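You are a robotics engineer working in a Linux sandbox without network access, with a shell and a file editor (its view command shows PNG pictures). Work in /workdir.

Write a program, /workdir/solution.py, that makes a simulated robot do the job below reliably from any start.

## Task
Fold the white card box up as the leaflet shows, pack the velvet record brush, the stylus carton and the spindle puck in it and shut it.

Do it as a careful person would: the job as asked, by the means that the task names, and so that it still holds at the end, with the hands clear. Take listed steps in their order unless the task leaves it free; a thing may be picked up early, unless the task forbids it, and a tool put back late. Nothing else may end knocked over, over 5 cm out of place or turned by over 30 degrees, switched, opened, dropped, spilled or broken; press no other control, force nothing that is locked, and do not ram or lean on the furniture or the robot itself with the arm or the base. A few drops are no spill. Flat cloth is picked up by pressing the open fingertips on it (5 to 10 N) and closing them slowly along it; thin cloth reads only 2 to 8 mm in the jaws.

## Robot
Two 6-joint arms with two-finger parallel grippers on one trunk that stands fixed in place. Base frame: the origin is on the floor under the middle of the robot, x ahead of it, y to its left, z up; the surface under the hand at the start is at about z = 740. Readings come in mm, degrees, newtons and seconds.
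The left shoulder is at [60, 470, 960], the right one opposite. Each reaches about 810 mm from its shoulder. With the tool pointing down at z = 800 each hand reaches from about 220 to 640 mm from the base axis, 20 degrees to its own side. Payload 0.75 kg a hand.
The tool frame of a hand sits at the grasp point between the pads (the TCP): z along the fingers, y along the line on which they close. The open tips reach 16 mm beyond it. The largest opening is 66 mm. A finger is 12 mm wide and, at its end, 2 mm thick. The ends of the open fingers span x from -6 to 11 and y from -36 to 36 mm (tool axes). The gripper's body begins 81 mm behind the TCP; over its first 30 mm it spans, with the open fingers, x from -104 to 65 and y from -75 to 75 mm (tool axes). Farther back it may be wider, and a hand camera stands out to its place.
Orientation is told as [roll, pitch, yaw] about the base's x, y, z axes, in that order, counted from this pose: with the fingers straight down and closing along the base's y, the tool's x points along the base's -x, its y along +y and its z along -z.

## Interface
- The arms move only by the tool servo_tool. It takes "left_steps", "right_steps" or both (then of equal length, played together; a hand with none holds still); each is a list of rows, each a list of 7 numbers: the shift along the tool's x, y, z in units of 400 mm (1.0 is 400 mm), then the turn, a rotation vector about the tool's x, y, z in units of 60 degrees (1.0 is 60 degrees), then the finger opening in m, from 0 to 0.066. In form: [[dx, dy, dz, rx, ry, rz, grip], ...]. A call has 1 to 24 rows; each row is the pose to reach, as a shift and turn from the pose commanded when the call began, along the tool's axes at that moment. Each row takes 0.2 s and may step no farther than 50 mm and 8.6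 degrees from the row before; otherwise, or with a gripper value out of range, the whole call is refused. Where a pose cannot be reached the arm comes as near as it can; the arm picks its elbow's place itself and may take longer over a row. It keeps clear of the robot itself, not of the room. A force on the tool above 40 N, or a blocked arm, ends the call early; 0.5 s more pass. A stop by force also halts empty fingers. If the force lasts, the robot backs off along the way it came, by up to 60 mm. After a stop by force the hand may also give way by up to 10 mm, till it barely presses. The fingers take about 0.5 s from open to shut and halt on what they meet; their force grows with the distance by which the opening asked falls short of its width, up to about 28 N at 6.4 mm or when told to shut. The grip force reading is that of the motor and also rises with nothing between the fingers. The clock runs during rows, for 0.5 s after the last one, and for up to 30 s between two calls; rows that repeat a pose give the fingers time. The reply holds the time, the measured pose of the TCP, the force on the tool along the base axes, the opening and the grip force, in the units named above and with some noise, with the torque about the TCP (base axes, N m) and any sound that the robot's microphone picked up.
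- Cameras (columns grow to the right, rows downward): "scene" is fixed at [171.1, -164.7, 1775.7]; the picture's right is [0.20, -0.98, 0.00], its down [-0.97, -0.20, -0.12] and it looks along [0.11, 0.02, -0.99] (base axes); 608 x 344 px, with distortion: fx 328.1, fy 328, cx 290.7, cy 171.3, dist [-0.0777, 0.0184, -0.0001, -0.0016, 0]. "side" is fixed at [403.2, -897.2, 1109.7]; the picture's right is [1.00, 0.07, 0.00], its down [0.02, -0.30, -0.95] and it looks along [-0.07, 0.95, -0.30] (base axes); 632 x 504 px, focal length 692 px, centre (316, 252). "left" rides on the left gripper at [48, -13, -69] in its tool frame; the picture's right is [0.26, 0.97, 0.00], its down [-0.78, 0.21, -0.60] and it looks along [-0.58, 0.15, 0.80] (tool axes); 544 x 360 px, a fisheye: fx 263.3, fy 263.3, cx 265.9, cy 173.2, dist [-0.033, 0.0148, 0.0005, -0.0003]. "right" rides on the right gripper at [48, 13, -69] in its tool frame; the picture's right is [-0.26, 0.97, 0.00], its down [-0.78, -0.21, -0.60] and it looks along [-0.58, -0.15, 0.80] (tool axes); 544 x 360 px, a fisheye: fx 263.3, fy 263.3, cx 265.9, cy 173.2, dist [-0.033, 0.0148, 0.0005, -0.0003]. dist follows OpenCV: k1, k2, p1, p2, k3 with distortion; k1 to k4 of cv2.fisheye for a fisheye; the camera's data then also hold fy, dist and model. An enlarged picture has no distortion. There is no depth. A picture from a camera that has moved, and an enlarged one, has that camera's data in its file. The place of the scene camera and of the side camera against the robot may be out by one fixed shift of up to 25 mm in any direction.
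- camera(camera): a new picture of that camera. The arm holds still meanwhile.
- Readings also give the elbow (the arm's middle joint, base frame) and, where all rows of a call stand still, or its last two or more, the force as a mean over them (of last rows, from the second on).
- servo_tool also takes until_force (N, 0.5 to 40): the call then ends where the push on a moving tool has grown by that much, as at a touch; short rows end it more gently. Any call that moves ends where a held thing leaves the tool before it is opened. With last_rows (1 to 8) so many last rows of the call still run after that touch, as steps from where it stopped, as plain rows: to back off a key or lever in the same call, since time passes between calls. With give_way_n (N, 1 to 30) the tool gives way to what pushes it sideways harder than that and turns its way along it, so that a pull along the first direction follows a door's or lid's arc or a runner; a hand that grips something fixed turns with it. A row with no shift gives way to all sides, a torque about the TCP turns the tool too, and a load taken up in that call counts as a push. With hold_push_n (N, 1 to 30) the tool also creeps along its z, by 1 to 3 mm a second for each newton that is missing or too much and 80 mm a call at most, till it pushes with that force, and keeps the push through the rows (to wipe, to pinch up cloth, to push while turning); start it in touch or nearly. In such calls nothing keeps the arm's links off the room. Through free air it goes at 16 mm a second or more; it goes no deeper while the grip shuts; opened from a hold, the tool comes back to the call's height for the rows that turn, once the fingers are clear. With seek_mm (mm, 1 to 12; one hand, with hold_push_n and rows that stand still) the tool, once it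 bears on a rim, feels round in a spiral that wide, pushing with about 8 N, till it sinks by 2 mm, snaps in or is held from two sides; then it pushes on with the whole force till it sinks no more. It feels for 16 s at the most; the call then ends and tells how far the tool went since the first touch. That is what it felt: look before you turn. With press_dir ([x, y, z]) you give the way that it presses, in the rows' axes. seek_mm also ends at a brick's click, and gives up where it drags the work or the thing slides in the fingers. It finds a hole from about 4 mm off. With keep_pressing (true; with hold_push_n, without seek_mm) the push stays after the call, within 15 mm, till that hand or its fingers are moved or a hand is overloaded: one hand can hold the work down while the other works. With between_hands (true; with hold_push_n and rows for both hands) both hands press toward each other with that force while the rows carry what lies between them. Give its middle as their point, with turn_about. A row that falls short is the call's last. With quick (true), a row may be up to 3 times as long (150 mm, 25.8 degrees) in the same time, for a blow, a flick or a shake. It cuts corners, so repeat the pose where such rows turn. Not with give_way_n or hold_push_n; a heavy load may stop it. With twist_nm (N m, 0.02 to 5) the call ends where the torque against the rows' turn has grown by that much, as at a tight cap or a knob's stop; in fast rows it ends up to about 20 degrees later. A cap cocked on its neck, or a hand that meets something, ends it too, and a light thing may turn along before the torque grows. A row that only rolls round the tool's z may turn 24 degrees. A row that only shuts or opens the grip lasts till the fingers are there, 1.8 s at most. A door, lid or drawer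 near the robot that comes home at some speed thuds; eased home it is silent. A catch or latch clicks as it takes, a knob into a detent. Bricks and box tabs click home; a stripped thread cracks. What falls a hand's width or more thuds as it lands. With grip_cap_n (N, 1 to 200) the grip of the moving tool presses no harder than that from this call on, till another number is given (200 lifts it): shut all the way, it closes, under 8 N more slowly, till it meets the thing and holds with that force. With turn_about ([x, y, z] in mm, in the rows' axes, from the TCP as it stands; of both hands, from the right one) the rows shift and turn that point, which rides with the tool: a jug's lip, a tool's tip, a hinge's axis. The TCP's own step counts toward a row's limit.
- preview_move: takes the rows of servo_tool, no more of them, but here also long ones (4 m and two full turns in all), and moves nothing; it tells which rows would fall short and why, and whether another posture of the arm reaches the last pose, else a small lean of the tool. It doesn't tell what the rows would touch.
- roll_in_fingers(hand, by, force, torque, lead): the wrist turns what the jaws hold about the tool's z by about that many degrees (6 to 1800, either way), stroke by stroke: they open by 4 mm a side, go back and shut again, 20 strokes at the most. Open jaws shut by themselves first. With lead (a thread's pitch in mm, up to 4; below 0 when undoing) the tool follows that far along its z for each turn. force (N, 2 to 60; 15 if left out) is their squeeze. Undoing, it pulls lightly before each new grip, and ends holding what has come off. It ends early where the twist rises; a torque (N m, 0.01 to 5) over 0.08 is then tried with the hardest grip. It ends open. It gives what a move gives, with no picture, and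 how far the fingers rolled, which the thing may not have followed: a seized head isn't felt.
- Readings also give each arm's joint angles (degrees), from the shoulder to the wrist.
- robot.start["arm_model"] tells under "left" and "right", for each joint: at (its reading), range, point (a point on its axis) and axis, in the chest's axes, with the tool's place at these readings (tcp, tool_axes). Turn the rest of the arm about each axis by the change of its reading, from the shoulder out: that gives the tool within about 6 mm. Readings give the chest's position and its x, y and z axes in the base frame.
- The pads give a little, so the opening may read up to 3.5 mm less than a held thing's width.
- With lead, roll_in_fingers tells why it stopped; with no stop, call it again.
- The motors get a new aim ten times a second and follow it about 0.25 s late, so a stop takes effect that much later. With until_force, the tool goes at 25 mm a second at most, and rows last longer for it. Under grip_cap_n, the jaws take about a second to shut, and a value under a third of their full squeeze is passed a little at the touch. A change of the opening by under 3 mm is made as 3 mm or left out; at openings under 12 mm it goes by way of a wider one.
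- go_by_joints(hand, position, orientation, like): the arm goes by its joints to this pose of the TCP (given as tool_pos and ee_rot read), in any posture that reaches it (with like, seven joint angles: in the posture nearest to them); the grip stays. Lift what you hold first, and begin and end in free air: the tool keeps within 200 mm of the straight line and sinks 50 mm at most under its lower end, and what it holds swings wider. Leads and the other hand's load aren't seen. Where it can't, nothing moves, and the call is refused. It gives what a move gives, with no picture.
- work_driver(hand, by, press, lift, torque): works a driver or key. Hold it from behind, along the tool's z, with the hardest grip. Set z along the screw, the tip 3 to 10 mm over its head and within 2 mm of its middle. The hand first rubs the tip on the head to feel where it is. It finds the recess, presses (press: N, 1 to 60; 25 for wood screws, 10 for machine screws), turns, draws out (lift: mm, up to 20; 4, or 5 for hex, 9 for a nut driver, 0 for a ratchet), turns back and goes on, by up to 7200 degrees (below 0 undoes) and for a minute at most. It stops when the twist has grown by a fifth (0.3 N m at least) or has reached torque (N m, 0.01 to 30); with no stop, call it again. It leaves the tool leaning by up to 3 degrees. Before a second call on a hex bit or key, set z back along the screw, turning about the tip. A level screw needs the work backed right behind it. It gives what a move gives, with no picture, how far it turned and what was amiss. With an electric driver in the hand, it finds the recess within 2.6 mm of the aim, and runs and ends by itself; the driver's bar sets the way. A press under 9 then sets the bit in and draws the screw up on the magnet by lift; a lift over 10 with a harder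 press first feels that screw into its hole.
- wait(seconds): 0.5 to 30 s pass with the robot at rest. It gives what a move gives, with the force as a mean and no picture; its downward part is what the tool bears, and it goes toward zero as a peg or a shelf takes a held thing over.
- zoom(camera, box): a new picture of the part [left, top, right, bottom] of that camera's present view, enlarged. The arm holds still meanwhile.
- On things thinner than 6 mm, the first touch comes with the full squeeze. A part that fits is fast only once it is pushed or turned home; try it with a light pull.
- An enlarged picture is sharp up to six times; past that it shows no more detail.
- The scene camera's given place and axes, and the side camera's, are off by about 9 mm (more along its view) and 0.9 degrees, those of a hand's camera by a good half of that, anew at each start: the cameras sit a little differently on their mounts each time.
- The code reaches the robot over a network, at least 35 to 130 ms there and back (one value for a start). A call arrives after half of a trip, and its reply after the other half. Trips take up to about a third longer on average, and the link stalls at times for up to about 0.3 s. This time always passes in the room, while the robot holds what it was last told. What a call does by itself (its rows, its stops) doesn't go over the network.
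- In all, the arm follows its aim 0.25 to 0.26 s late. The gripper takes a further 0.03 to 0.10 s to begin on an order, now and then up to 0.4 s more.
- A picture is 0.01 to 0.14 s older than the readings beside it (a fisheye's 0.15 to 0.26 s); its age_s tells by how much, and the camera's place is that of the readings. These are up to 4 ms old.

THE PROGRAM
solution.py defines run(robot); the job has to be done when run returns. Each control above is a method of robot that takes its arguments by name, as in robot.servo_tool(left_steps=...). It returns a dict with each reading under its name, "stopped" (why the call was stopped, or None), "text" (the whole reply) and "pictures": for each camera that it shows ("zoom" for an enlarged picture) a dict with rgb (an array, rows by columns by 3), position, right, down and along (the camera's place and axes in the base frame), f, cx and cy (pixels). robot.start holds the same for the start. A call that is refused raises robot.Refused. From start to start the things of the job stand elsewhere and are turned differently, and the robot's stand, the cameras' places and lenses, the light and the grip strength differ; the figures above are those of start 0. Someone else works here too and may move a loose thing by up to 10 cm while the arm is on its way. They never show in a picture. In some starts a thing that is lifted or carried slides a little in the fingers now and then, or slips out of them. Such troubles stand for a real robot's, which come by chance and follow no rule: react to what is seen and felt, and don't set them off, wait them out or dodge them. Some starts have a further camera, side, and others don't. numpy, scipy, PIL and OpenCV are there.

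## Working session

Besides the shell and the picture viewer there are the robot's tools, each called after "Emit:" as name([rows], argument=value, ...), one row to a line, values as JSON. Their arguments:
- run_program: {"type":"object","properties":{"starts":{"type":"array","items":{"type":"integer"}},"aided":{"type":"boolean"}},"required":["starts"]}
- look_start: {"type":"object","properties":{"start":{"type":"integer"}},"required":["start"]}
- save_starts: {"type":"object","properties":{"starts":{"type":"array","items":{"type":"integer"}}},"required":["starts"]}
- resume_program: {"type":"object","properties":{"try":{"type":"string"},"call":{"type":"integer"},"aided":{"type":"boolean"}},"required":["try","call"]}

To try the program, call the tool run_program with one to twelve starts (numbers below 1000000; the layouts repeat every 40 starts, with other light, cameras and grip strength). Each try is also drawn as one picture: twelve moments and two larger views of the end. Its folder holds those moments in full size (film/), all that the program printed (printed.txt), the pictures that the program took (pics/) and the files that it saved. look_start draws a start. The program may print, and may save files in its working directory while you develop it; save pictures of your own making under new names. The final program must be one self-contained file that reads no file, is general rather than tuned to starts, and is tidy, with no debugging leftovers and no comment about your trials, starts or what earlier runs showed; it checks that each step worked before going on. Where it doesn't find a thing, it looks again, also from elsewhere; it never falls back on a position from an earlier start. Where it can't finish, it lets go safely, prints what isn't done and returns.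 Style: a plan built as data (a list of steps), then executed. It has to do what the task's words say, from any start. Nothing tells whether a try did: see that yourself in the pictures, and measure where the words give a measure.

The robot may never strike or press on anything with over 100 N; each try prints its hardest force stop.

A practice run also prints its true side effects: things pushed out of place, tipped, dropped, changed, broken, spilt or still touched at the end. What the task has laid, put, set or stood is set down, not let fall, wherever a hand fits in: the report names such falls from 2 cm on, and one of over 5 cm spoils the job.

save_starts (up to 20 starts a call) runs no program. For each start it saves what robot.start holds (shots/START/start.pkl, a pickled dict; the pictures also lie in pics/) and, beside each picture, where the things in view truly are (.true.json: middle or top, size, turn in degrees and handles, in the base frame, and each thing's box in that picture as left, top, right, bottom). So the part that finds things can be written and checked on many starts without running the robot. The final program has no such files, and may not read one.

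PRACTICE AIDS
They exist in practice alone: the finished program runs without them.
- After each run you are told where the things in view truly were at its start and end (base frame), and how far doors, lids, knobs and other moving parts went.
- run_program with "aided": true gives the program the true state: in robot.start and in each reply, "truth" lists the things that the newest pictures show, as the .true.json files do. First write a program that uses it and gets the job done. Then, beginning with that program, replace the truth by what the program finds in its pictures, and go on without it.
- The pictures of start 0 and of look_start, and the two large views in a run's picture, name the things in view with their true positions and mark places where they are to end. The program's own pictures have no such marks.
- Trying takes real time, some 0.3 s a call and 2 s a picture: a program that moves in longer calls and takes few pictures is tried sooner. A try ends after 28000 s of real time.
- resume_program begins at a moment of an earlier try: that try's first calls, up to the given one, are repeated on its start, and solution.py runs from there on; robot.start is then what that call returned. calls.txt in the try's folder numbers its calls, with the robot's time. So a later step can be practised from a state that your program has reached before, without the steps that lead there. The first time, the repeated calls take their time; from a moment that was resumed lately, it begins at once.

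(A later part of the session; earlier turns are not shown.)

View /workdir/pics/a.png

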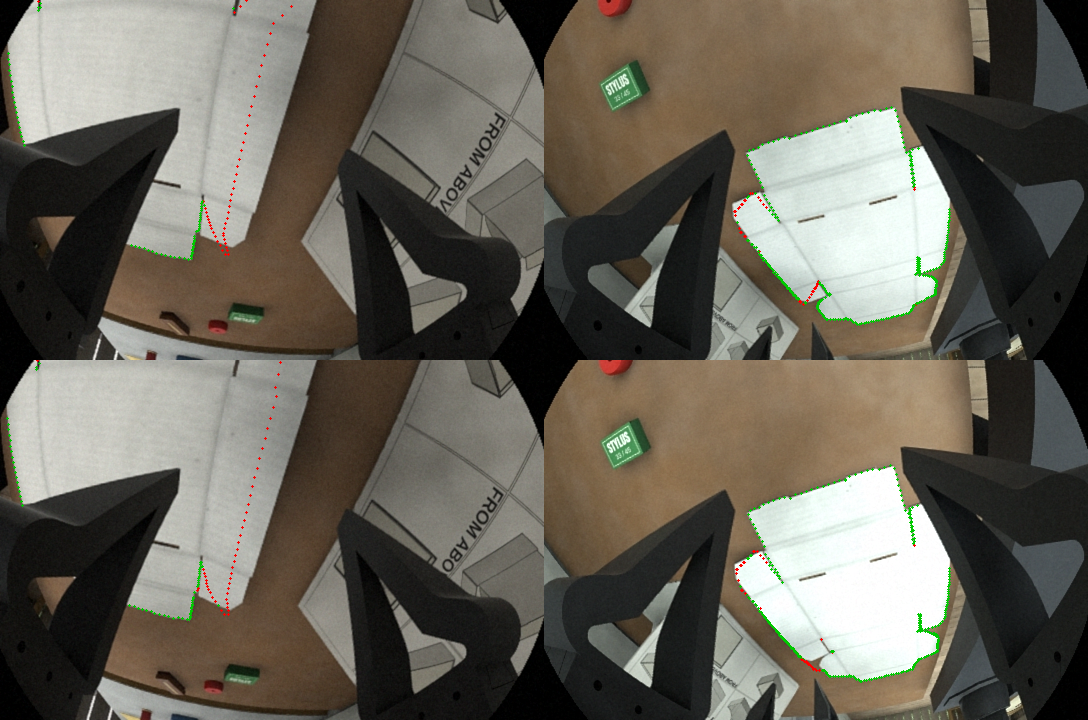

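```bash
cd /workdir && wc -l src/*.py && cat src/a_head.py src/b_arm.py
```

```text
   88 src/a_head.py
  356 src/b_arm.py
  144 src/c_box.py
  257 src/d_eye.py
  125 src/e_room.py
  282 src/f_job.py
  147 src/g_items.py
  169 src/h_station.py
  295 src/i_fold.py
  205 src/j_lid.py
   60 src/k_plan.py
 2128 total
"""Folds the white card box, packs the brush, the carton and the puck into it and shuts it.

Lengths are in mm, angles in degrees and forces in newtons. The box frame has its origin on the table
under the middle of the box's floor, x toward the right side wall and y toward the lid.
"""
from contextlib import suppress
from copy import deepcopy
from dataclasses import dataclass, replace
from functools import cached_property
from itertools import product

import cv2
import numpy as np
from scipy.linalg import block_diag
from scipy.spatial.transform import Rotation

HANDS = ("left", "right")
TABLE = 740.0
X, Y, Z = np.eye(3)


class Trouble(Exception):
    """A step that could not be done."""


# ---------------------------------------------------------------- geometry

def unit(v):
    v = np.asarray(v, float)
    return v / (np.linalg.norm(v, axis=-1, keepdims=True) + 1e-12)


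def cosd(a):
    return np.cos(np.radians(a))


def sind(a):
    return np.sin(np.radians(a))


def wrap(a, period=360.0):
    return (a + period / 2) % period - period / 2


def Rx(a):
    c, s = cosd(a), sind(a)
    return np.array([[1, 0, 0], [0, c, -s], [0, s, c]])


def Ry(a):
    c, s = cosd(a), sind(a)
    return np.array([[c, 0, s], [0, 1, 0], [-s, 0, c]])


def Rz(a):
    c, s = cosd(a), sind(a)
    return np.array([[c, -s, 0], [s, c, 0], [0, 0, 1]])


def turn(vector):
    """Rotation matrix of a rotation vector in degrees."""
    return cv2.Rodrigues(np.radians(np.asarray(vector, float)))[0]


def turn_of(R):
    """Rotation vector, in degrees, of a rotation matrix."""
    return np.degrees(Rotation.from_matrix(R).as_rotvec())


@dataclass
class Frame:
    origin: np.ndarray
    axes: np.ndarray

    def __call__(self, *point):
        """Base coordinates of a point, or of an array of points, given in this frame."""
        return np.asarray(point[0] if len(point) == 1 else point, float) @ self.axes.T + self.origin

    def local(self, point):
        return (np.asarray(point, float) - self.origin) @ self.axes

    def child(self, origin, axes):
        return Frame(self(origin), self.axes @ axes)


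def on_table(x, y, yaw):
    return Frame(np.array([x, y, TABLE]), Rz(yaw))


# ---------------------------------------------------------------- the arms

SHOULDER = {"left": np.array([60.0, 470, 960]), "right": np.array([60.0, -470, 960])}
JOINT_SIGN = {"left": np.array([-1.0, 1, 1, -1, 1, -1]), "right": np.ones(6)}
UPPER_ARM, FOREARM, WRIST, ELBOW_BEND = 305.9, 300.0, 199.7, 11.2
JOINT_RANGE = np.array([[-175, 175], [-104, 70], [2, 178], [-175, 175], [-105, 126], [-175, 175.0]])
STIFFNESS = np.array([2.6, 4, 6, 2.7, 2.4, 2])      # N m per degree
DOWN = np.diag([-1.0, 1, -1])                       # the tool at roll, pitch and yaw zero
FLANGE = Ry(90)
TIP = np.array([3.5, 0, 17])                        # middle of the fingers' ends, tool frame
TIP_HALF_WIDTH = 5.0
WIDE = 66.0
REACH = 598.0                                       # of the wrist from the shoulder
PLATE_FRONT, PLATE_BOTTOM, PLATE_TOP = 180.0, 783.0, 833.0      # the plate that carries the arms
HAND_BODY = np.array([(x, side * y, z) for side in (1, -1) for x, y, z in
                      [(20, 75, -81), (-20, 75, -81), (-104, 30, -81), (-125, 30, -130), (68, 30, -62)]], float)


def chain(hand, q):
    """Tool position, tool axes, and a point and the axis of each joint."""
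    q = np.asarray(q, float) * JOINT_SIGN[hand]
    shoulder = SHOULDER[hand]
    upper = Rz(q[0]) @ Ry(q[1] + ELBOW_BEND)
    elbow = shoulder + upper[:, 2] * UPPER_ARM
    fore = upper @ Ry(q[2] - ELBOW_BEND - 90)
    wrist = elbow + fore[:, 0] * FOREARM
    rolled = fore @ Rx(q[3])
    bent = rolled @ Ry(q[4])
    R = bent @ Rx(q[5]) @ FLANGE
    points = np.array([shoulder, shoulder, elbow, wrist, wrist, wrist])
    axes = np.array([Z, upper[:, 1], upper[:, 1], fore[:, 0], rolled[:, 1], bent[:, 0]])
    return wrist + R[:, 2] * WRIST, R, points, axes * JOINT_SIGN[hand][:, None]


def forward(hand, q):
    return Frame(*chain(hand, q)[:2])


def inverse(hand, position, R, flipped=False):
    """Joint angles, elbow up, that bring the tool to this pose, or None."""
    w = position - R[:, 2] * WRIST - SHOULDER[hand]
    d = np.linalg.norm(w)
    if not 60 < d < UPPER_ARM + FOREARM - 1:
        return None
    waist = np.degrees(np.arctan2(w[1], w[0]))
    lean = np.degrees(np.arctan2(np.hypot(w[0], w[1]), w[2])
                      - np.arccos((UPPER_ARM ** 2 + d * d - FOREARM ** 2) / (2 * UPPER_ARM * d)))
    bend = 180 - np.degrees(np.arccos((UPPER_ARM ** 2 + FOREARM ** 2 - d * d) / (2 * UPPER_ARM * FOREARM)))
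    M = (Rz(waist) @ Ry(lean + bend - 90)).T @ R @ FLANGE.T
    s = -1 if flipped else 1
    wrist = np.degrees([np.arctan2(s * M[1, 0], -s * M[2, 0]), s * np.arccos(np.clip(M[0, 0], -1, 1)),
                        np.arctan2(s * M[0, 1], s * M[0, 2])])
    return np.r_[waist, lean - ELBOW_BEND, bend + ELBOW_BEND, wrist] * JOINT_SIGN[hand]


def joint_torques(hand, q, point, force):
    """Torques (N m) with which the joints exert a force at a point."""
    _, _, points, axes = chain(hand, q)
    return np.cross(axes, point - points) @ force / 1000


def own_weight(hand, q):
    """Torques (N m) that the arm's weight puts on its joints."""
    _, R, points, axes = chain(hand, q)
    shoulder, elbow, wrist = points[1:4]
    torques = np.zeros(6)
    for at, mass, joints in (((shoulder + elbow) / 2, 0.8, 2), ((elbow + wrist) / 2, 0.7, 3),
                             (wrist + R[:, 2] * 80, 0.9, 6)):
        torques[:joints] -= 9.81e-3 * mass * np.cross(axes, at - points)[:joints, 2]
    return torques


class Slack:
    """How far each soft joint trails its command, by friction and by sag; learnt from free moves."""

    def __init__(self):
        self.terms = np.array([[0.16, 0, 0, 0], [0.55, 0.095, -0.19, 0], [0.25, 0.08, -0.13, 0],
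                               [0.2, 0.1, -0.3, 0], [0.26, 0.1, -0.35, 0], [0.18, 0, 0, 0]])
        spread = np.array([[0.04, 0, 0, 0.03], [0.1, 0.015, 0.02, 0.1], [0.07, 0.015, 0.08, 0.15],
                           [0.03, 0.05, 0.1, 0.03], [0.04, 0.05, 0.1, 0.04], [0.03, 0, 0, 0.02]])
        self.doubt = [np.diag(row ** 2) for row in spread]

    @staticmethod
    def causes(way, weight, load):
        return np.c_[way, way * abs(load), weight, np.ones(6)]

    def __call__(self, way, weight, load):
        return (self.terms * self.causes(way, weight, load)).sum(1)

    def learn(self, joints, way, weight, trail):
        causes = self.causes(way, weight, weight)
        for j in joints:
            gain = self.doubt[j] @ causes[j] / (causes[j] @ self.doubt[j] @ causes[j] + 0.2 ** 2)
            self.terms[j] += gain * np.clip(trail[j] - self.terms[j] @ causes[j], -0.8, 0.8)
            self.doubt[j] -= np.outer(gain, causes[j] @ self.doubt[j])


@dataclass
class Aim:
    """Where a hand is to be.

    point is where the end of one finger (finger: +1 or -1 along the tool's y) or the middle between
    them (0) is to lie, corner which of its corners (+1 or -1 along the tool's x; 0: its middle).
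    span is the distance between the fingers, grip the opening asked for, push the force to exert.
    """
    point: np.ndarray
    axes: np.ndarray
    span: float = 0.0
    finger: float = 0.0
    corner: float = 0.0
    grip: float = None
    push: tuple = (0.0, 0.0, 0.0)

    @property
    def offset(self):
        return TIP + [self.corner * TIP_HALF_WIDTH, self.finger * self.span / 2, 0]

    @property
    def tool(self):
        return Frame(self.point - self.axes @ self.offset, self.axes)

    @property
    def wrist(self):
        return self.tool(0, 0, -WRIST)

    @property
    def opening(self):
        return self.span if self.grip is None else self.grip

    @property
    def hull(self):
        """The outermost points of the hand."""
        tips = [TIP + [0, side * (self.span / 2 + 1.3), 0] for side in (1, -1)]
        return self.tool(np.vstack([tips, HAND_BODY]))

    def gap(self, points):
        """How far the nearest of some points lies outside the hand."""
        x, y, z = self.tool.local(points).T
        y, back = abs(y), TIP[2] - z
        fingers = [-back, back - 98, self.span / 2 - y, 0.9 * (y - self.span / 2 - 1.3 - 0.45 * back),
                   x - np.minimum(8.5 + 0.31 * back, 28), np.maximum(-1.5 - 0.58 * back, -38) - x]
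        rail = [98 - back, y - 75, abs(x) - 30]
        block = [98 - back, y - 45, x - 65, -125 - x]
        camera = [72 - back, y - 35, abs(x - 50) - 22]
        return min(np.max(part, axis=0).min(initial=999) for part in (fingers, rail, block, camera))

    def moved(self, shift, **changes):
        return replace(self, point=self.point + shift, **changes)

    def seen_as(self, other):
        """The same pose, told by the point of the hand that the other aim uses."""
        same = replace(self, finger=other.finger, corner=other.corner)
        return replace(same, point=self.tool(same.offset))

    def toward(self, other, t):
        start = self.seen_as(other)

        def mix(a, b):
            return np.asarray(a) * (1 - t) + np.asarray(b) * t

        return replace(other, point=mix(start.point, other.point), span=mix(self.span, other.span),
                       axes=self.axes @ turn(turn_of(self.axes.T @ other.axes) * t),
                       grip=mix(self.opening, other.opening), push=mix(self.push, other.push))


class Arm:
    """One arm: its readings, its calibration and what it was last told."""

    def __init__(self, hand, reply):
        self.hand = hand
        self.offsets = np.zeros(6)      # true joint angles less the readings
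        self.mount = np.zeros(6)        # shift and turn of the hand's camera from its nominal place
        self.slack = Slack()
        self.bias = np.zeros(6)         # what the slack misses at this place
        self.way = np.zeros(6)          # the way each joint last moved
        self.adrift = True              # whether the commanded pose is known only roughly
        self.read(reply)
        self.rebase(self.opening)

    def read(self, reply):
        hand = self.hand
        coarse = np.array(reply[hand + "_joint angles"], float)[[0, 1, 3, 4, 5, 6]]
        R = Rotation.from_euler("xyz", reply[hand + "_ee_rot"], degrees=True).as_matrix() @ DOWN
        fine = inverse(hand, np.array(reply[hand + "_tool_pos"], float), R, coarse[4] < 0)
        self.q = coarse if fine is None or abs(fine - coarse).max() > 2 else fine
        self.force = np.array(reply[hand + "_wrist_force"], float)
        self.opening = reply[hand + "_opening"]
        self.squeeze = reply[hand + "_finger_force"]

    def rebase(self, grip):
        """Take the measured pose as the commanded one."""
        self.sent, self.goal, self.lead = self.q.copy(), self.q.copy(), np.zeros(6)
        self.aim = replace(self.now(), grip=grip)

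    @property
    def tool(self):
        return forward(self.hand, self.q + self.offsets)

    def now(self, like=None):
        """The measured pose as an aim."""
        aim = Aim(self.tool(TIP), self.tool.axes, self.opening)
        return aim if like is None else aim.seen_as(like)

    def solve(self, aim):
        """Joint readings at which the hand is at the aim, or None."""
        q = inverse(self.hand, aim.tool.origin, aim.axes)
        if q is None:
            return None
        q = q - self.offsets
        return q if ((q > JOINT_RANGE[:, 0] + 4) & (q < JOINT_RANGE[:, 1] - 4)).all() else None

    def command(self, q, aim):
        """Joint angles to ask for so that the soft joints come to rest at q and exert the aim's push."""
        effort = joint_torques(self.hand, q + self.offsets, aim.point, np.asarray(aim.push))
        lead, weight = effort / STIFFNESS, own_weight(self.hand, q)
        self.way = np.clip(self.way + (q + lead - self.goal - self.lead) / 0.12, -1, 1)
        self.goal, self.lead, self.aim = q, lead, aim
        return q + lead + self.slack(self.way, weight, weight - effort) - self.bias

    def adopt(self):
        """Take the place where the hand has come to rest as its aim, and leave the command as it is."""
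        self.aim = replace(self.now(self.aim), span=self.aim.span, grip=self.aim.grip, push=self.aim.push)
        self.bias += self.q - self.goal
        self.goal = self.q.copy()

    def line(self, aims, step, swing, start=None):
        """Straight stretches through the aims, as (joint angles, aim) for each row."""
        path, last = [], start or self.aim
        for aim in aims:
            n = max(np.linalg.norm(aim.point - last.seen_as(aim).point) / step,
                    np.linalg.norm(turn_of(last.axes.T @ aim.axes)) / swing,
                    np.linalg.norm(np.subtract(aim.push, last.push)) / 6, abs(aim.span - last.span) / 14, 1)
            n = int(np.ceil(n - 1e-6))
            path += [last.toward(aim, i / n) for i in range(1, n)] + [aim]
            last = aim
        path = [(self.solve(aim), aim) for aim in path]
        if any(q is None for q, _ in path):
            raise Trouble(f"the {self.hand} hand does not reach {aims[-1].point.round()}")
        return path

    def sweep(self, start, aim):
        """Like line(), but straight in the joints' angles."""
        first, last = self.solve(start), self.solve(aim)
        if first is None or last is None:
            raise Trouble(f"the {self.hand} hand does not reach {aim.point.round()}")
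        n = int(np.ceil(max(abs(last - first) @ [1 / 4.5, 1 / 4.5, 1 / 7.5, 1 / 14, 1 / 14, 1 / 14], 1)))
        return [(first + (last - first) * i / n, aim) for i in range(1, n + 1)]

    def lifted(self, aim, height):
        """The aim raised to at least this height, and drawn in as far as the arm's reach asks."""
        aim = aim.moved(Z * max(height - aim.point[2], 0), push=np.zeros(3))
        wrist = aim.wrist - SHOULDER[self.hand]
        return aim.moved(-unit(wrist) * max(np.linalg.norm(wrist) - REACH - 2, 0))

    def rows(self, path):
        """Commanded joint angles and openings for a path, in steps that a row may take."""
        out, last = [], self.sent
        for q, aim in path:
            q = self.command(q, aim)
            a, b = forward(self.hand, last), forward(self.hand, q)
            n = int(max(np.linalg.norm(b.origin - a.origin) / 42,
                        np.linalg.norm(turn_of(a.axes.T @ b.axes)) / 7.5)) + 1
            out += [(last + (q - last) * i / n, aim.opening) for i in range(1, n + 1)]
            last = q
        return out


class Arms:
    """Moves the two arms along aims."""

    def __init__(self, robot):
        self.robot = robot
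        self.arm = {hand: Arm(hand, robot.start) for hand in HANDS}
        self.heard = ""

    def __getitem__(self, hand):
        return self.arm[hand]

    def take(self, reply):
        self.heard += str(reply.get("heard", ""))
        for arm in self.arm.values():
            arm.read(reply)

    def wait(self, seconds):
        self.take(self.robot.wait(seconds=seconds))

    def anchor(self, hand):
        """Command an absolute pose close by, from which the relative rows can be reckoned."""
        arm = self.arm[hand]
        tool = forward(hand, arm.q)
        position = tool.origin + 4 * unit(SHOULDER[hand] - tool.origin)
        angles = Rotation.from_matrix(tool.axes @ DOWN).as_euler("xyz", degrees=True)
        self.take(self.robot.go_by_joints(hand=hand, position=position.tolist(), orientation=angles.tolist()))
        arm.rebase(arm.aim.opening)
        arm.sent = inverse(hand, position, tool.axes, arm.q[4] < 0)
        arm.adrift = False

    def play(self, paths, rest=1, **options):
        """Run the hands' paths, stretched to the same length, and rest for some rows at their ends."""
        count = max(map(len, paths.values()))
        rows = {hand: self.arm[hand].rows([path[i * len(path) // count] for i in range(count)] + path[-1:] * rest)
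                for hand, path in paths.items()}
        count = max(map(len, rows.values()))
        for first in range(0, count, 24):
            steps = {}
            for hand, own in rows.items():
                arm = self.arm[hand]
                start, steps[hand + "_steps"] = forward(hand, arm.sent), []
                for i in range(first, min(first + 24, count)):
                    arm.sent, opening = own[min(i, len(own) - 1)]
                    tool = forward(hand, arm.sent)
                    row = np.r_[start.local(tool.origin) / 400, turn_of(start.axes.T @ tool.axes) / 60,
                                np.clip(opening, 0, WIDE) / 1000]
                    steps[hand + "_steps"].append(row.tolist())
            reply = self.robot.servo_tool(**steps, **options)
            self.take(reply)
            fault = reply["stopped"] or next((key for key in reply if "out of reach" in key), None)
            if fault:
                for hand in rows:
                    self.arm[hand].rebase(self.arm[hand].aim.opening)
                    self.arm[hand].adrift = True
                raise Trouble(fault)

    def move(self, hand, *aims, step=25.0, swing=6.0, **options):
        self.play({hand: self.arm[hand].line(aims, step, swing)}, **options)

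    def move_both(self, aims, step, **options):
        """Straight moves of the hands, each through its own aims, that begin and end together."""
        self.play({hand: self.arm[hand].line(own, step, 3.0) for hand, own in aims.items()}, **options)

    def stay(self, hand, rows=2, **options):
        arm = self.arm[hand]
        self.play({hand: [(arm.goal, arm.aim)]}, rows - 1, **options)

    def fly(self, hand, path):
        """A long move through free air, from which the joints' slack is learnt."""
        arm = self.arm[hand]
        arm.bias[:] = 0
        before = path[-2][0] if len(path) > 1 else arm.goal
        self.play({hand: path}, 2)
        moving = np.flatnonzero(abs(arm.goal - before) > 0.12)
        arm.slack.learn(moving, arm.way, own_weight(hand, arm.q), arm.sent - arm.q)

    def settle(self, hand, within=1.0, tries=3):
        """Nudge the joints until the hand rests at its aim."""
        arm = self.arm[hand]
        for _ in range(tries):
            if np.linalg.norm(arm.tool(TIP) - arm.aim.tool(TIP)) < within:
                return
            error = arm.goal - arm.q
            off = abs(error) > [0.06, 0.06, 0.08, 0.15, 0.15, 0.3]
            arm.bias -= np.where(off, error, 0) * np.where(np.sign(error) != np.sign(arm.way), 0.7, 0.9)
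            arm.way = np.where(off, np.sign(error), arm.way)
            self.stay(hand)
```

```bash
cd /workdir && cat src/c_box.py src/d_eye.py
```

```text
# ---------------------------------------------------------------- the box

CARD = 3.0
WALL_TOP = 56.3                                     # height of the rolled front wall


@dataclass
class Panel:
    """A panel of the flat blank: its parent, the middle of its crease, the way it points from there."""
    parent: str
    crease: tuple
    heading: float
    outline: list

    @cached_property
    def flat(self):
        """Frame of the crease on the flat blank: x across the panel, y along the crease, z to the inside."""
        return Frame(np.array([*self.crease, CARD / 2]), Rz(self.heading))

    @cached_property
    def corners(self):
        return self.flat.local([(x, y, CARD / 2) for x, y in self.outline])

    @cached_property
    def length(self):
        return self.corners[:, 0].max()


def mirrored(outline, sx=-1, sy=1):
    return [(sx * x, sy * y) for x, y in outline][::sx * sy]


def both_halves(outline):
    return outline + mirrored(outline)


SIDE = [(86.6, -79.1), (140, -79.1), (140, 79.1), (86.6, 79.1)]
EAR = [(89.8, 78.2), (137.8, 78.2), (137.8, 119), (127.7, 138.6), (89.8, 138.6)]
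TAB = [(32, -196.5), (62.5, -196.5), (65, -193.4), (29.5, -193.4)]
WING = [(82, 141.5), (92, 143.5), (101, 150), (109, 159), (118, 173.5), (127.3, 191), (127.3, 264.3), (82, 281.4)]
PANELS = {
    "floor": Panel(None, (0, 0), 0, both_halves([(86.6, -81.6), (86.6, 81.6)])),
    "right side": Panel("floor", (86.6, 0), 0, SIDE),
    "left side": Panel("floor", (-86.6, 0), 180, mirrored(SIDE)),
    "right back ear": Panel("right side", (113.8, 78.2), 90, EAR),
    "left back ear": Panel("left side", (-113.8, 78.2), 90, mirrored(EAR)),
    "right front ear": Panel("right side", (113.8, -78.2), -90, mirrored(EAR, 1, -1)),
    "left front ear": Panel("left side", (-113.8, -78.2), -90, mirrored(EAR, -1, -1)),
    "front wall": Panel("floor", (0, -81.6), -90, both_halves([(88, -134.8), (88, -81.6)])),
    "wall top": Panel("front wall", (0, -134.8), -90, both_halves([(84.2, -141.4), (84.2, -134.8)])),
    "inner wall": Panel("wall top", (0, -141.4), -90, both_halves([(81.2, -193.4), (84, -141.4)])),
    "right tab": Panel("inner wall", (47, -193.4), -90, TAB),
    "left tab": Panel("inner wall", (-47, -193.4), -90, mirrored(TAB)),
    "back wall": Panel("floor", (0, 81.6), 90, both_halves([(87, 81.6), (87, 134.6)])),
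    "lid": Panel("back wall", (0, 134.6), 90, both_halves([(82.3, 134.6), (82.3, 288.8)])),
    "right wing": Panel("lid", (82, 228), 0, WING),
    "left wing": Panel("lid", (-82, 228), 180, mirrored(WING)),
    "flap": Panel("lid", (0, 288.8), 90, both_halves([(77.3, 288.8), (65.8, 333.4)])),
}
CREASES = [name for name, panel in PANELS.items() if panel.parent and not name.endswith("tab")]


def carried_by(*names):
    """These panels and all that hang on them."""
    found = []
    for name, panel in PANELS.items():
        if name in names or panel.parent in found:
            found.append(name)
    return found


class Solid:
    """A panel as a convex slab with white faces and dark cut edges, and points along its rims."""

    def __init__(self, name):
        panel = PANELS[name]
        creases = [other.flat for other in PANELS.values() if other.parent == name] + [panel.flat] * bool(panel.parent)
        normals, limits, white, rims = [Z, -Z], [CARD / 2] * 2, [True] * 2, []
        for a, b in zip(panel.corners, np.roll(panel.corners, -1, 0)):
            along, length = unit(b - a), np.linalg.norm(b - a)
            folded = any(abs(crease.local(panel.flat((a + b) / 2))[0]) < 1.2 for crease in creases)
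            normals.append(np.cross(along, Z))
            limits.append(normals[-1] @ a)
            white.append(folded)
            for s in np.linspace(3, length - 3, int(length / 6) * (length > 8)):
                rims += [[*(a + along * s + Z * z), *along, 0.9 if folded else 0.4] for z in (CARD / 2, -CARD / 2)]
        self.normals, self.limits, self.white, self.rims = map(np.array, (normals, limits, white, rims))

    def strike(self, origin, rays):
        """How far each ray goes before it meets the slab, and whether it meets white card there."""
        slope = rays @ self.normals.T
        far = (self.limits - self.normals @ origin) / np.where(slope == 0, 1e-12, slope)
        entry = np.where(slope < 0, far, -np.inf)
        meets = (entry.max(1) < np.where(slope >= 0, far, np.inf).min(1)) & (entry.max(1) > 0)
        return np.where(meets, entry.max(1), np.inf), self.white[entry.argmax(1)]


SOLIDS = {name: Solid(name) for name in PANELS}


class Box:
    """The box at a place (x, y, yaw) with its creases folded by the given angles."""

    def __init__(self, place=(0, 0, 0), angle=()):
        self.place = np.array(place, float)
        self.angle = {**dict.fromkeys(PANELS, 0.0), **dict(angle)}
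        self.frame = on_table(*place)
        self.panels = {}

    def folded(self, angle):
        return Box(self.place, {**self.angle, **angle})

    def moved(self, place):
        return Box(place, self.angle)

    def crease(self, name):
        """Frame of a panel's crease, with x where the panel would lie if it were not folded."""
        panel = PANELS[name]
        if not panel.parent:
            return self.frame.child(panel.flat.origin, panel.flat.axes)
        parent = PANELS[panel.parent].flat
        return self.panel(panel.parent).child(parent.local(panel.flat.origin), parent.axes.T @ panel.flat.axes)

    def panel(self, name):
        if name not in self.panels:
            self.panels[name] = self.crease(name).child(np.zeros(3), Ry(-self.angle[name]))
        return self.panels[name]

    def corners(self):
        return np.vstack([self.panel(name)(panel.corners) for name, panel in PANELS.items()])

    def rims(self):
        return np.vstack([self.panel(name)(solid.rims[::2, :3]) for name, solid in SOLIDS.items()])

    def strike(self, origin, rays):
        """How far each ray goes before it meets the box, and whether it meets white card there."""
        nearest, white = np.full(len(rays), np.inf), np.zeros(len(rays), bool)
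        for name, solid in SOLIDS.items():
            far, pale = solid.strike(self.panel(name).local(origin), rays @ self.panel(name).axes)
            white = np.where(far < nearest, pale, white)
            nearest = np.minimum(far, nearest)
        return nearest, white


# ---------------------------------------------------------------- pictures

def sample(image, pixels, outside=np.nan):
    """Values of an image at an array of pixel positions."""
    flat = np.asarray(pixels, np.float32).reshape(-1, 2)
    rows = np.resize(flat, (len(flat) // 1024 + 1, 1024, 2))
    values = cv2.remap(image, rows, None, cv2.INTER_LINEAR, borderValue=(outside,) * 4)
    return values.reshape(-1, *image.shape[2:])[:len(flat)].reshape(*pixels.shape[:-1], *image.shape[2:])


def blurred(image, sigma):
    return cv2.GaussianBlur(image, (0, 0), sigma)


def disc(size):
    return cv2.getStructuringElement(cv2.MORPH_ELLIPSE, (size, size))


class View:
    """A picture with its camera; q are the joint readings of the arm that carries the camera, if one does."""

    def __init__(self, camera, picture, q=None):
        self.camera, self.lens, self.q = camera, picture, q
        axes = np.array([picture[key] for key in ("right", "down", "along")], float).T
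        self.told = Frame(np.array(picture["position"], float), Rotation.from_matrix(axes).as_matrix())
        self.frame = self.told
        self.rgb = picture["rgb"].astype(np.float32)
        pale = blurred(np.maximum(1.5 * self.rgb[..., 2] - 0.5 * self.rgb[..., 0], 0), 0.6)
        white = np.percentile(pale, 98)
        self.pale = pale / white
        dark = (blurred(self.rgb.max(2), 1) < 0.27 * white).astype(np.uint8)
        self.hidden = cv2.dilate(cv2.morphologyEx(dark, cv2.MORPH_OPEN, disc(9)), disc(7)).astype(np.float32)
        self.slopes = {}

    def pixels(self, points):
        """Where points of the base frame lie in the picture."""
        lens, local = self.lens, self.frame.local(points)
        across, depth = local[..., :2], local[..., 2:]
        radius = np.linalg.norm(across, axis=-1, keepdims=True) + 1e-9
        off_axis = np.arctan2(radius, depth)
        if lens.get("model") == "fisheye":
            flat = across / radius * off_axis * np.polyval([*lens["dist"][::-1], 1], off_axis ** 2)
        else:
            flat = across / np.maximum(depth, 1)
            if lens.get("model"):
                k1, k2, p1, p2, k3 = lens["dist"]
                r2 = (flat ** 2).sum(-1, keepdims=True)
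                flat = flat * (np.polyval([k3, k2, k1, 1], r2) + 2 * flat @ [[p2], [p1]]) + r2 * [p2, p1]
        pixels = flat * [lens["f"], lens.get("fy", lens["f"])] + [lens["cx"], lens["cy"]]
        return np.where(off_axis < 1.15, pixels, -1e3)

    def shows(self, pixels):
        """Whether the picture shows anything but the black gripper at these pixels."""
        return sample(self.hidden, pixels, 1.0) < 0.1

    def sees(self, points):
        """Whether points are hidden neither by the gripper nor by the robot's plate."""
        rise = self.frame.origin - points
        passes = [points[..., 0] + rise[..., 0] * np.clip((z - points[..., 2]) / rise[..., 2], 0, 1)
                  for z in (PLATE_BOTTOM, PLATE_TOP)]
        return self.shows(self.pixels(points)) & (np.minimum(*passes) > PLATE_FRONT + 6)

    def past_fingers(self, points):
        """Whether the lines of sight to all these points pass the open fingers of the camera's own hand."""
        if self.q is None:
            return True
        tool, rays = forward(self.camera, self.q), unit(points - self.frame.origin) @ self.frame.axes @ self.told.axes.T
        sight = self.told.origin + np.vstack([rays * far for far in range(45, 110, 6)])
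        return Aim(tool(TIP), tool.axes, WIDE).gap(sight) > 0

    def agreement(self, pixels, normals, sigma):
        """How well the picture darkens along the normals at these pixels, from -1 to 1."""
        if sigma not in self.slopes:
            smooth = blurred(np.sqrt(self.pale), sigma)
            slope = -np.dstack(np.gradient(smooth)[::-1]) * sigma
            slope /= np.linalg.norm(slope, axis=2, keepdims=True) + 0.04
            self.slopes[sigma] = (slope * (blurred(self.hidden, sigma / 2) < 0.3)[..., None]).astype(np.float32)
        along = (sample(self.slopes[sigma], pixels, 0.0) * normals).sum(-1)
        return along * abs(along)

    def nearest_edges(self, pixels, normals, window):
        """How far along each normal the nearest clear step from white to dark lies, and whether one does."""
        steps = np.arange(-window - 2, window + 2.1, 0.5)
        line = pixels[:, None] + normals[:, None] * steps[:, None]
        aside = normals[:, None, ::-1] * [1.7, -1.7]
        profile = sum(sample(self.pale, line + aside * k) for k in (-1, 0, 1)) / 3
        drop = np.nan_to_num(profile[:, :-4] - profile[:, 4:])
        steps, rows = steps[2:-2], np.arange(len(pixels))
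        best = (drop * np.exp(-0.4 * (steps / window) ** 2))[:, 1:-1].argmax(1) + 1
        for _ in range(2):
            best = np.clip(best + np.argmax([drop[rows, best + k] for k in (-1, 0, 1)], 0) - 1, 1, len(steps) - 2)
        before, peak, after = (drop[rows, best + k] for k in (-1, 0, 1))
        offset = steps[best] + 0.25 * np.clip((before - after) / np.minimum(before - 2 * peak + after, -1e-4), -1, 1)
        found = (peak >= np.maximum(before, after)) & (peak > 0.03 + 0.12 * np.nan_to_num(profile[rows, best]))
        return offset, found & self.shows(pixels + normals * offset[:, None])


class Rims:
    """Points on the rims of some panels that a view should show as steps from white to dark."""

    def __init__(self, view, box, names=PANELS):
        panel = np.concatenate([[name] * len(SOLIDS[name].rims) for name in names])
        points = np.vstack([box.panel(name)(SOLIDS[name].rims[:, :3]) for name in names])
        along = np.vstack([SOLIDS[name].rims[:, 3:6] @ box.panel(name).axes.T for name in names])
        doubt = np.concatenate([SOLIDS[name].rims[:, 6] for name in names])
        eye = view.frame.origin
        rays, far = unit(points - eye), np.linalg.norm(points - eye, axis=1)
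        aside = unit(np.cross(rays, along))
        keep = np.flatnonzero(view.sees(points) & (abs((rays * along).sum(1)) < 0.95))
        fan = rays[keep] + aside[keep] * np.array([0, -2.2, -0.9, 0.9, 2.2])[:, None, None] / view.lens["f"]
        meets, white = (a.reshape(5, -1) for a in box.strike(eye, fan.reshape(-1, 3)))
        way = 1.0 * (white[1] & white[2] & ~white[3]) - (white[4] & white[3] & ~white[2])
        clear = (way != 0) & (meets[0] > far[keep] - 2)
        keep, way = keep[clear], way[clear]
        self.panel, self.points, self.doubt = panel[keep], points[keep], doubt[keep]
        self.pixels = view.pixels(self.points)
        normals = unit(view.pixels(self.points + along[keep]) - self.pixels)[:, ::-1] * [1, -1]
        darker = view.pixels(self.points + aside[keep] * way[:, None]) - self.pixels
        self.normals = normals * np.sign((normals * darker).sum(1, keepdims=True))


def screws(axes, points):
    """Motions, as (shift of the origin, turn), of turns by one degree about axes through points."""
    axes = np.radians(np.atleast_2d(axes))
    return np.c_[np.cross(points, axes), axes]


def slides(axes):
    return np.c_[axes, np.zeros_like(axes)]


class Tracker:
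    """One Kalman filter for the errors of the joints and cameras, the place of the box and its folds."""

    SLOT = {"left": np.arange(12), "right": np.arange(12, 24), "scene": np.arange(24, 30),
            "place": np.arange(30, 33), **{name: np.array([33 + i]) for i, name in enumerate(CREASES)}}
    JITTER = np.array([0.4, 0.4, 0.4, 0.12, 0.12, 0.12])    # what the calibration leaves in each picture

    def __init__(self):
        arm = [1.2, 1.2, 1.5, 2.2, 2.2, 2.2, 3, 3, 3, 0.45, 0.45, 0.45]
        self.state = np.zeros(33 + len(CREASES))
        self.doubt = np.diag(np.r_[arm, arm, [16] * 3, [0.8] * 3, 300, 300, 90, [0.2] * len(CREASES)] ** 2)

    @property
    def box(self):
        return Box(self.state[self.SLOT["place"]], {name: self.state[self.SLOT[name][0]] for name in CREASES})

    def offsets(self, hand):
        return self.state[self.SLOT[hand][:6]]

    def spread(self, name):
        return np.sqrt(self.doubt.diagonal()[self.SLOT[name]])

    def expect(self, name, value, spread):
        """Forget what was known of the place or of a crease, and expect this instead."""
        slot = self.SLOT[name]
        self.state[slot] = value
        self.doubt[slot, :] = self.doubt[:, slot] = 0
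        self.doubt[slot, slot] = np.square(spread)

    def loosen(self, name, spread):
        self.doubt[self.SLOT[name], self.SLOT[name]] += np.square(spread)

    def touch(self, hand, q, offset, height):
        """Learn from a point of the tool that bears on a surface of known height."""
        position, axes, pivots, pivot_axes = chain(hand, q + self.offsets(hand))
        point, slope = position + axes @ offset, np.zeros(len(self.state))
        slope[self.SLOT[hand][:6]] = np.radians(np.cross(pivot_axes, point - pivots))[:, 2]
        gain = self.doubt @ slope / (slope @ self.doubt @ slope + 0.7 ** 2)
        self.state += gain * (height - point[2])
        self.doubt -= np.outer(gain, slope @ self.doubt)

    def aim_view(self, view, jitter=0.0):
        """Give the view its corrected camera. Returns how each of its errors would move that camera."""
        errors = self.state[self.SLOT[view.camera]]
        camera, axes, joints = view.told, np.eye(3), np.zeros((0, 6))
        if view.camera in HANDS:
            read = forward(view.camera, view.q)
            position, axes, pivots, pivot_axes = chain(view.camera, view.q + errors[:6])
            camera = Frame(position, axes).child(read.local(camera.origin), read.axes.T @ camera.axes)
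            joints = screws(pivot_axes, pivots)
        mount = errors[-6:] + jitter
        view.frame = Frame(camera.origin + axes @ mount[:3], turn(axes @ mount[3:]) @ camera.axes)
        return np.vstack([joints, slides(axes.T), screws(axes.T, view.frame.origin)])

    def hunt(self, views, reach, swing, step, names=PANELS):
        """Look for the box within a reach and a swing of its place, and expect it where it fits best."""
        box = self.box
        shifts = np.arange(-(reach // step), reach // step + 1) * step
        shifts = np.array(list(product(shifts, shifts, [0])), float)
        yaws = np.arange(-(swing // (step / 3)), swing // (step / 3) + 1) * step / 3
        score = np.zeros((len(yaws), len(shifts)))
        for view in views:
            self.aim_view(view)
            for i, yaw in enumerate(yaws):
                rims = Rims(view, box.moved(box.place + [0, 0, yaw]), names)
                if len(rims.points):
                    scale = view.lens["f"] / np.median(np.linalg.norm(rims.points - view.frame.origin, axis=1))
                    few = slice(None, None, 2)
                    score[i] += view.agreement(view.pixels(rims.points[few] + shifts[:, None]), rims.normals[few],
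                                               round(max(0.55 * step * scale, 1.2), 1)).sum(1)
        i, j = np.unravel_index(score.argmax(), score.shape)
        self.expect("place", box.place + [*shifts[j, :2], yaws[i]], [step + 2, step + 2, step / 3 + 1])

    def scan(self, views, ranges, unknown=()):
        """Try the angles of some creases together over their ranges, and expect those that fit best."""
        box, names = self.box, [name for name in carried_by(*ranges) if name not in unknown]
        for view in views:
            self.aim_view(view)

        def score(angles):
            rims = [Rims(view, box.folded(dict(zip(ranges, angles))), names) for view in views]
            return sum((view.agreement(rim.pixels, rim.normals, 1.5) - 0.12).sum() for view, rim in zip(views, rims))

        step = 2.0 if len(ranges) == 1 else 3.0
        best = max(product(*(np.arange(low, high + 1, step) for low, high in ranges.values())), key=score)
        for name, angle in zip(ranges, best):
            self.expect(name, angle, 4.0)

    def fit(self, views, windows=(7, 4, 3, 3)):
        """Fit the model to the edges in the views. Returns the rim points in view and which of them fit."""
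        n, count = len(self.state), len(views)
        prior = np.r_[self.state, np.zeros(6 * count)]
        known = block_diag(np.linalg.inv(self.doubt), np.diag(np.tile(self.JITTER ** -2, count)))
        state = prior.copy()
        for window in windows:
            box, parts = self.box, []
            for k, view in enumerate(views):
                own = n + 6 * k + np.arange(6)
                motions = self.aim_view(view, state[own])
                rims = Rims(view, box)
                offset, found = view.nearest_edges(rims.pixels, rims.normals, window)
                pull = np.stack([((view.pixels(rims.points + axis) - rims.pixels) * rims.normals).sum(1)
                                 for axis in np.eye(3)], 1)
                wrench = np.c_[pull, np.cross(rims.points, pull)]
                slope = np.zeros((len(offset), len(state)))
                slope[:, self.SLOT[view.camera]] = -wrench @ motions.T
                slope[:, own] = -wrench @ motions[-6:].T
                slope[:, self.SLOT["place"]] = wrench @ np.vstack([slides([X, Y]), screws(Z, box.frame.origin)]).T
                for name in CREASES:
                    crease, moves = box.crease(name), np.isin(rims.panel, carried_by(name))
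                    slope[:, self.SLOT[name]] = wrench @ screws(-crease.axes[:, 1], crease.origin).T * moves[:, None]
                noise = np.hypot(0.4, rims.doubt * np.linalg.norm(pull, axis=1))
                parts.append((slope, offset, noise, found, rims.panel))
            slope, offset, noise, found, panel = map(np.concatenate, zip(*parts))
            change, scale = np.zeros(len(state)), np.maximum(1.5 * noise, window / 3.5)
            for k in range(5):
                misfit = offset - slope @ change
                weight = found / (1 + (misfit / scale / (1 if k else 3)) ** 2) ** 2 / (1.6 * scale) ** 2
                total = known + slope.T @ (slope * weight[:, None])
                change = np.linalg.solve(total, slope.T @ (weight * offset) - known @ (state - prior))
            state += change
            self.state = state[:n].copy()
        self.doubt = np.linalg.inv(total)[:n, :n]
        return panel, found & (abs(misfit) < 2.5 * noise)
```

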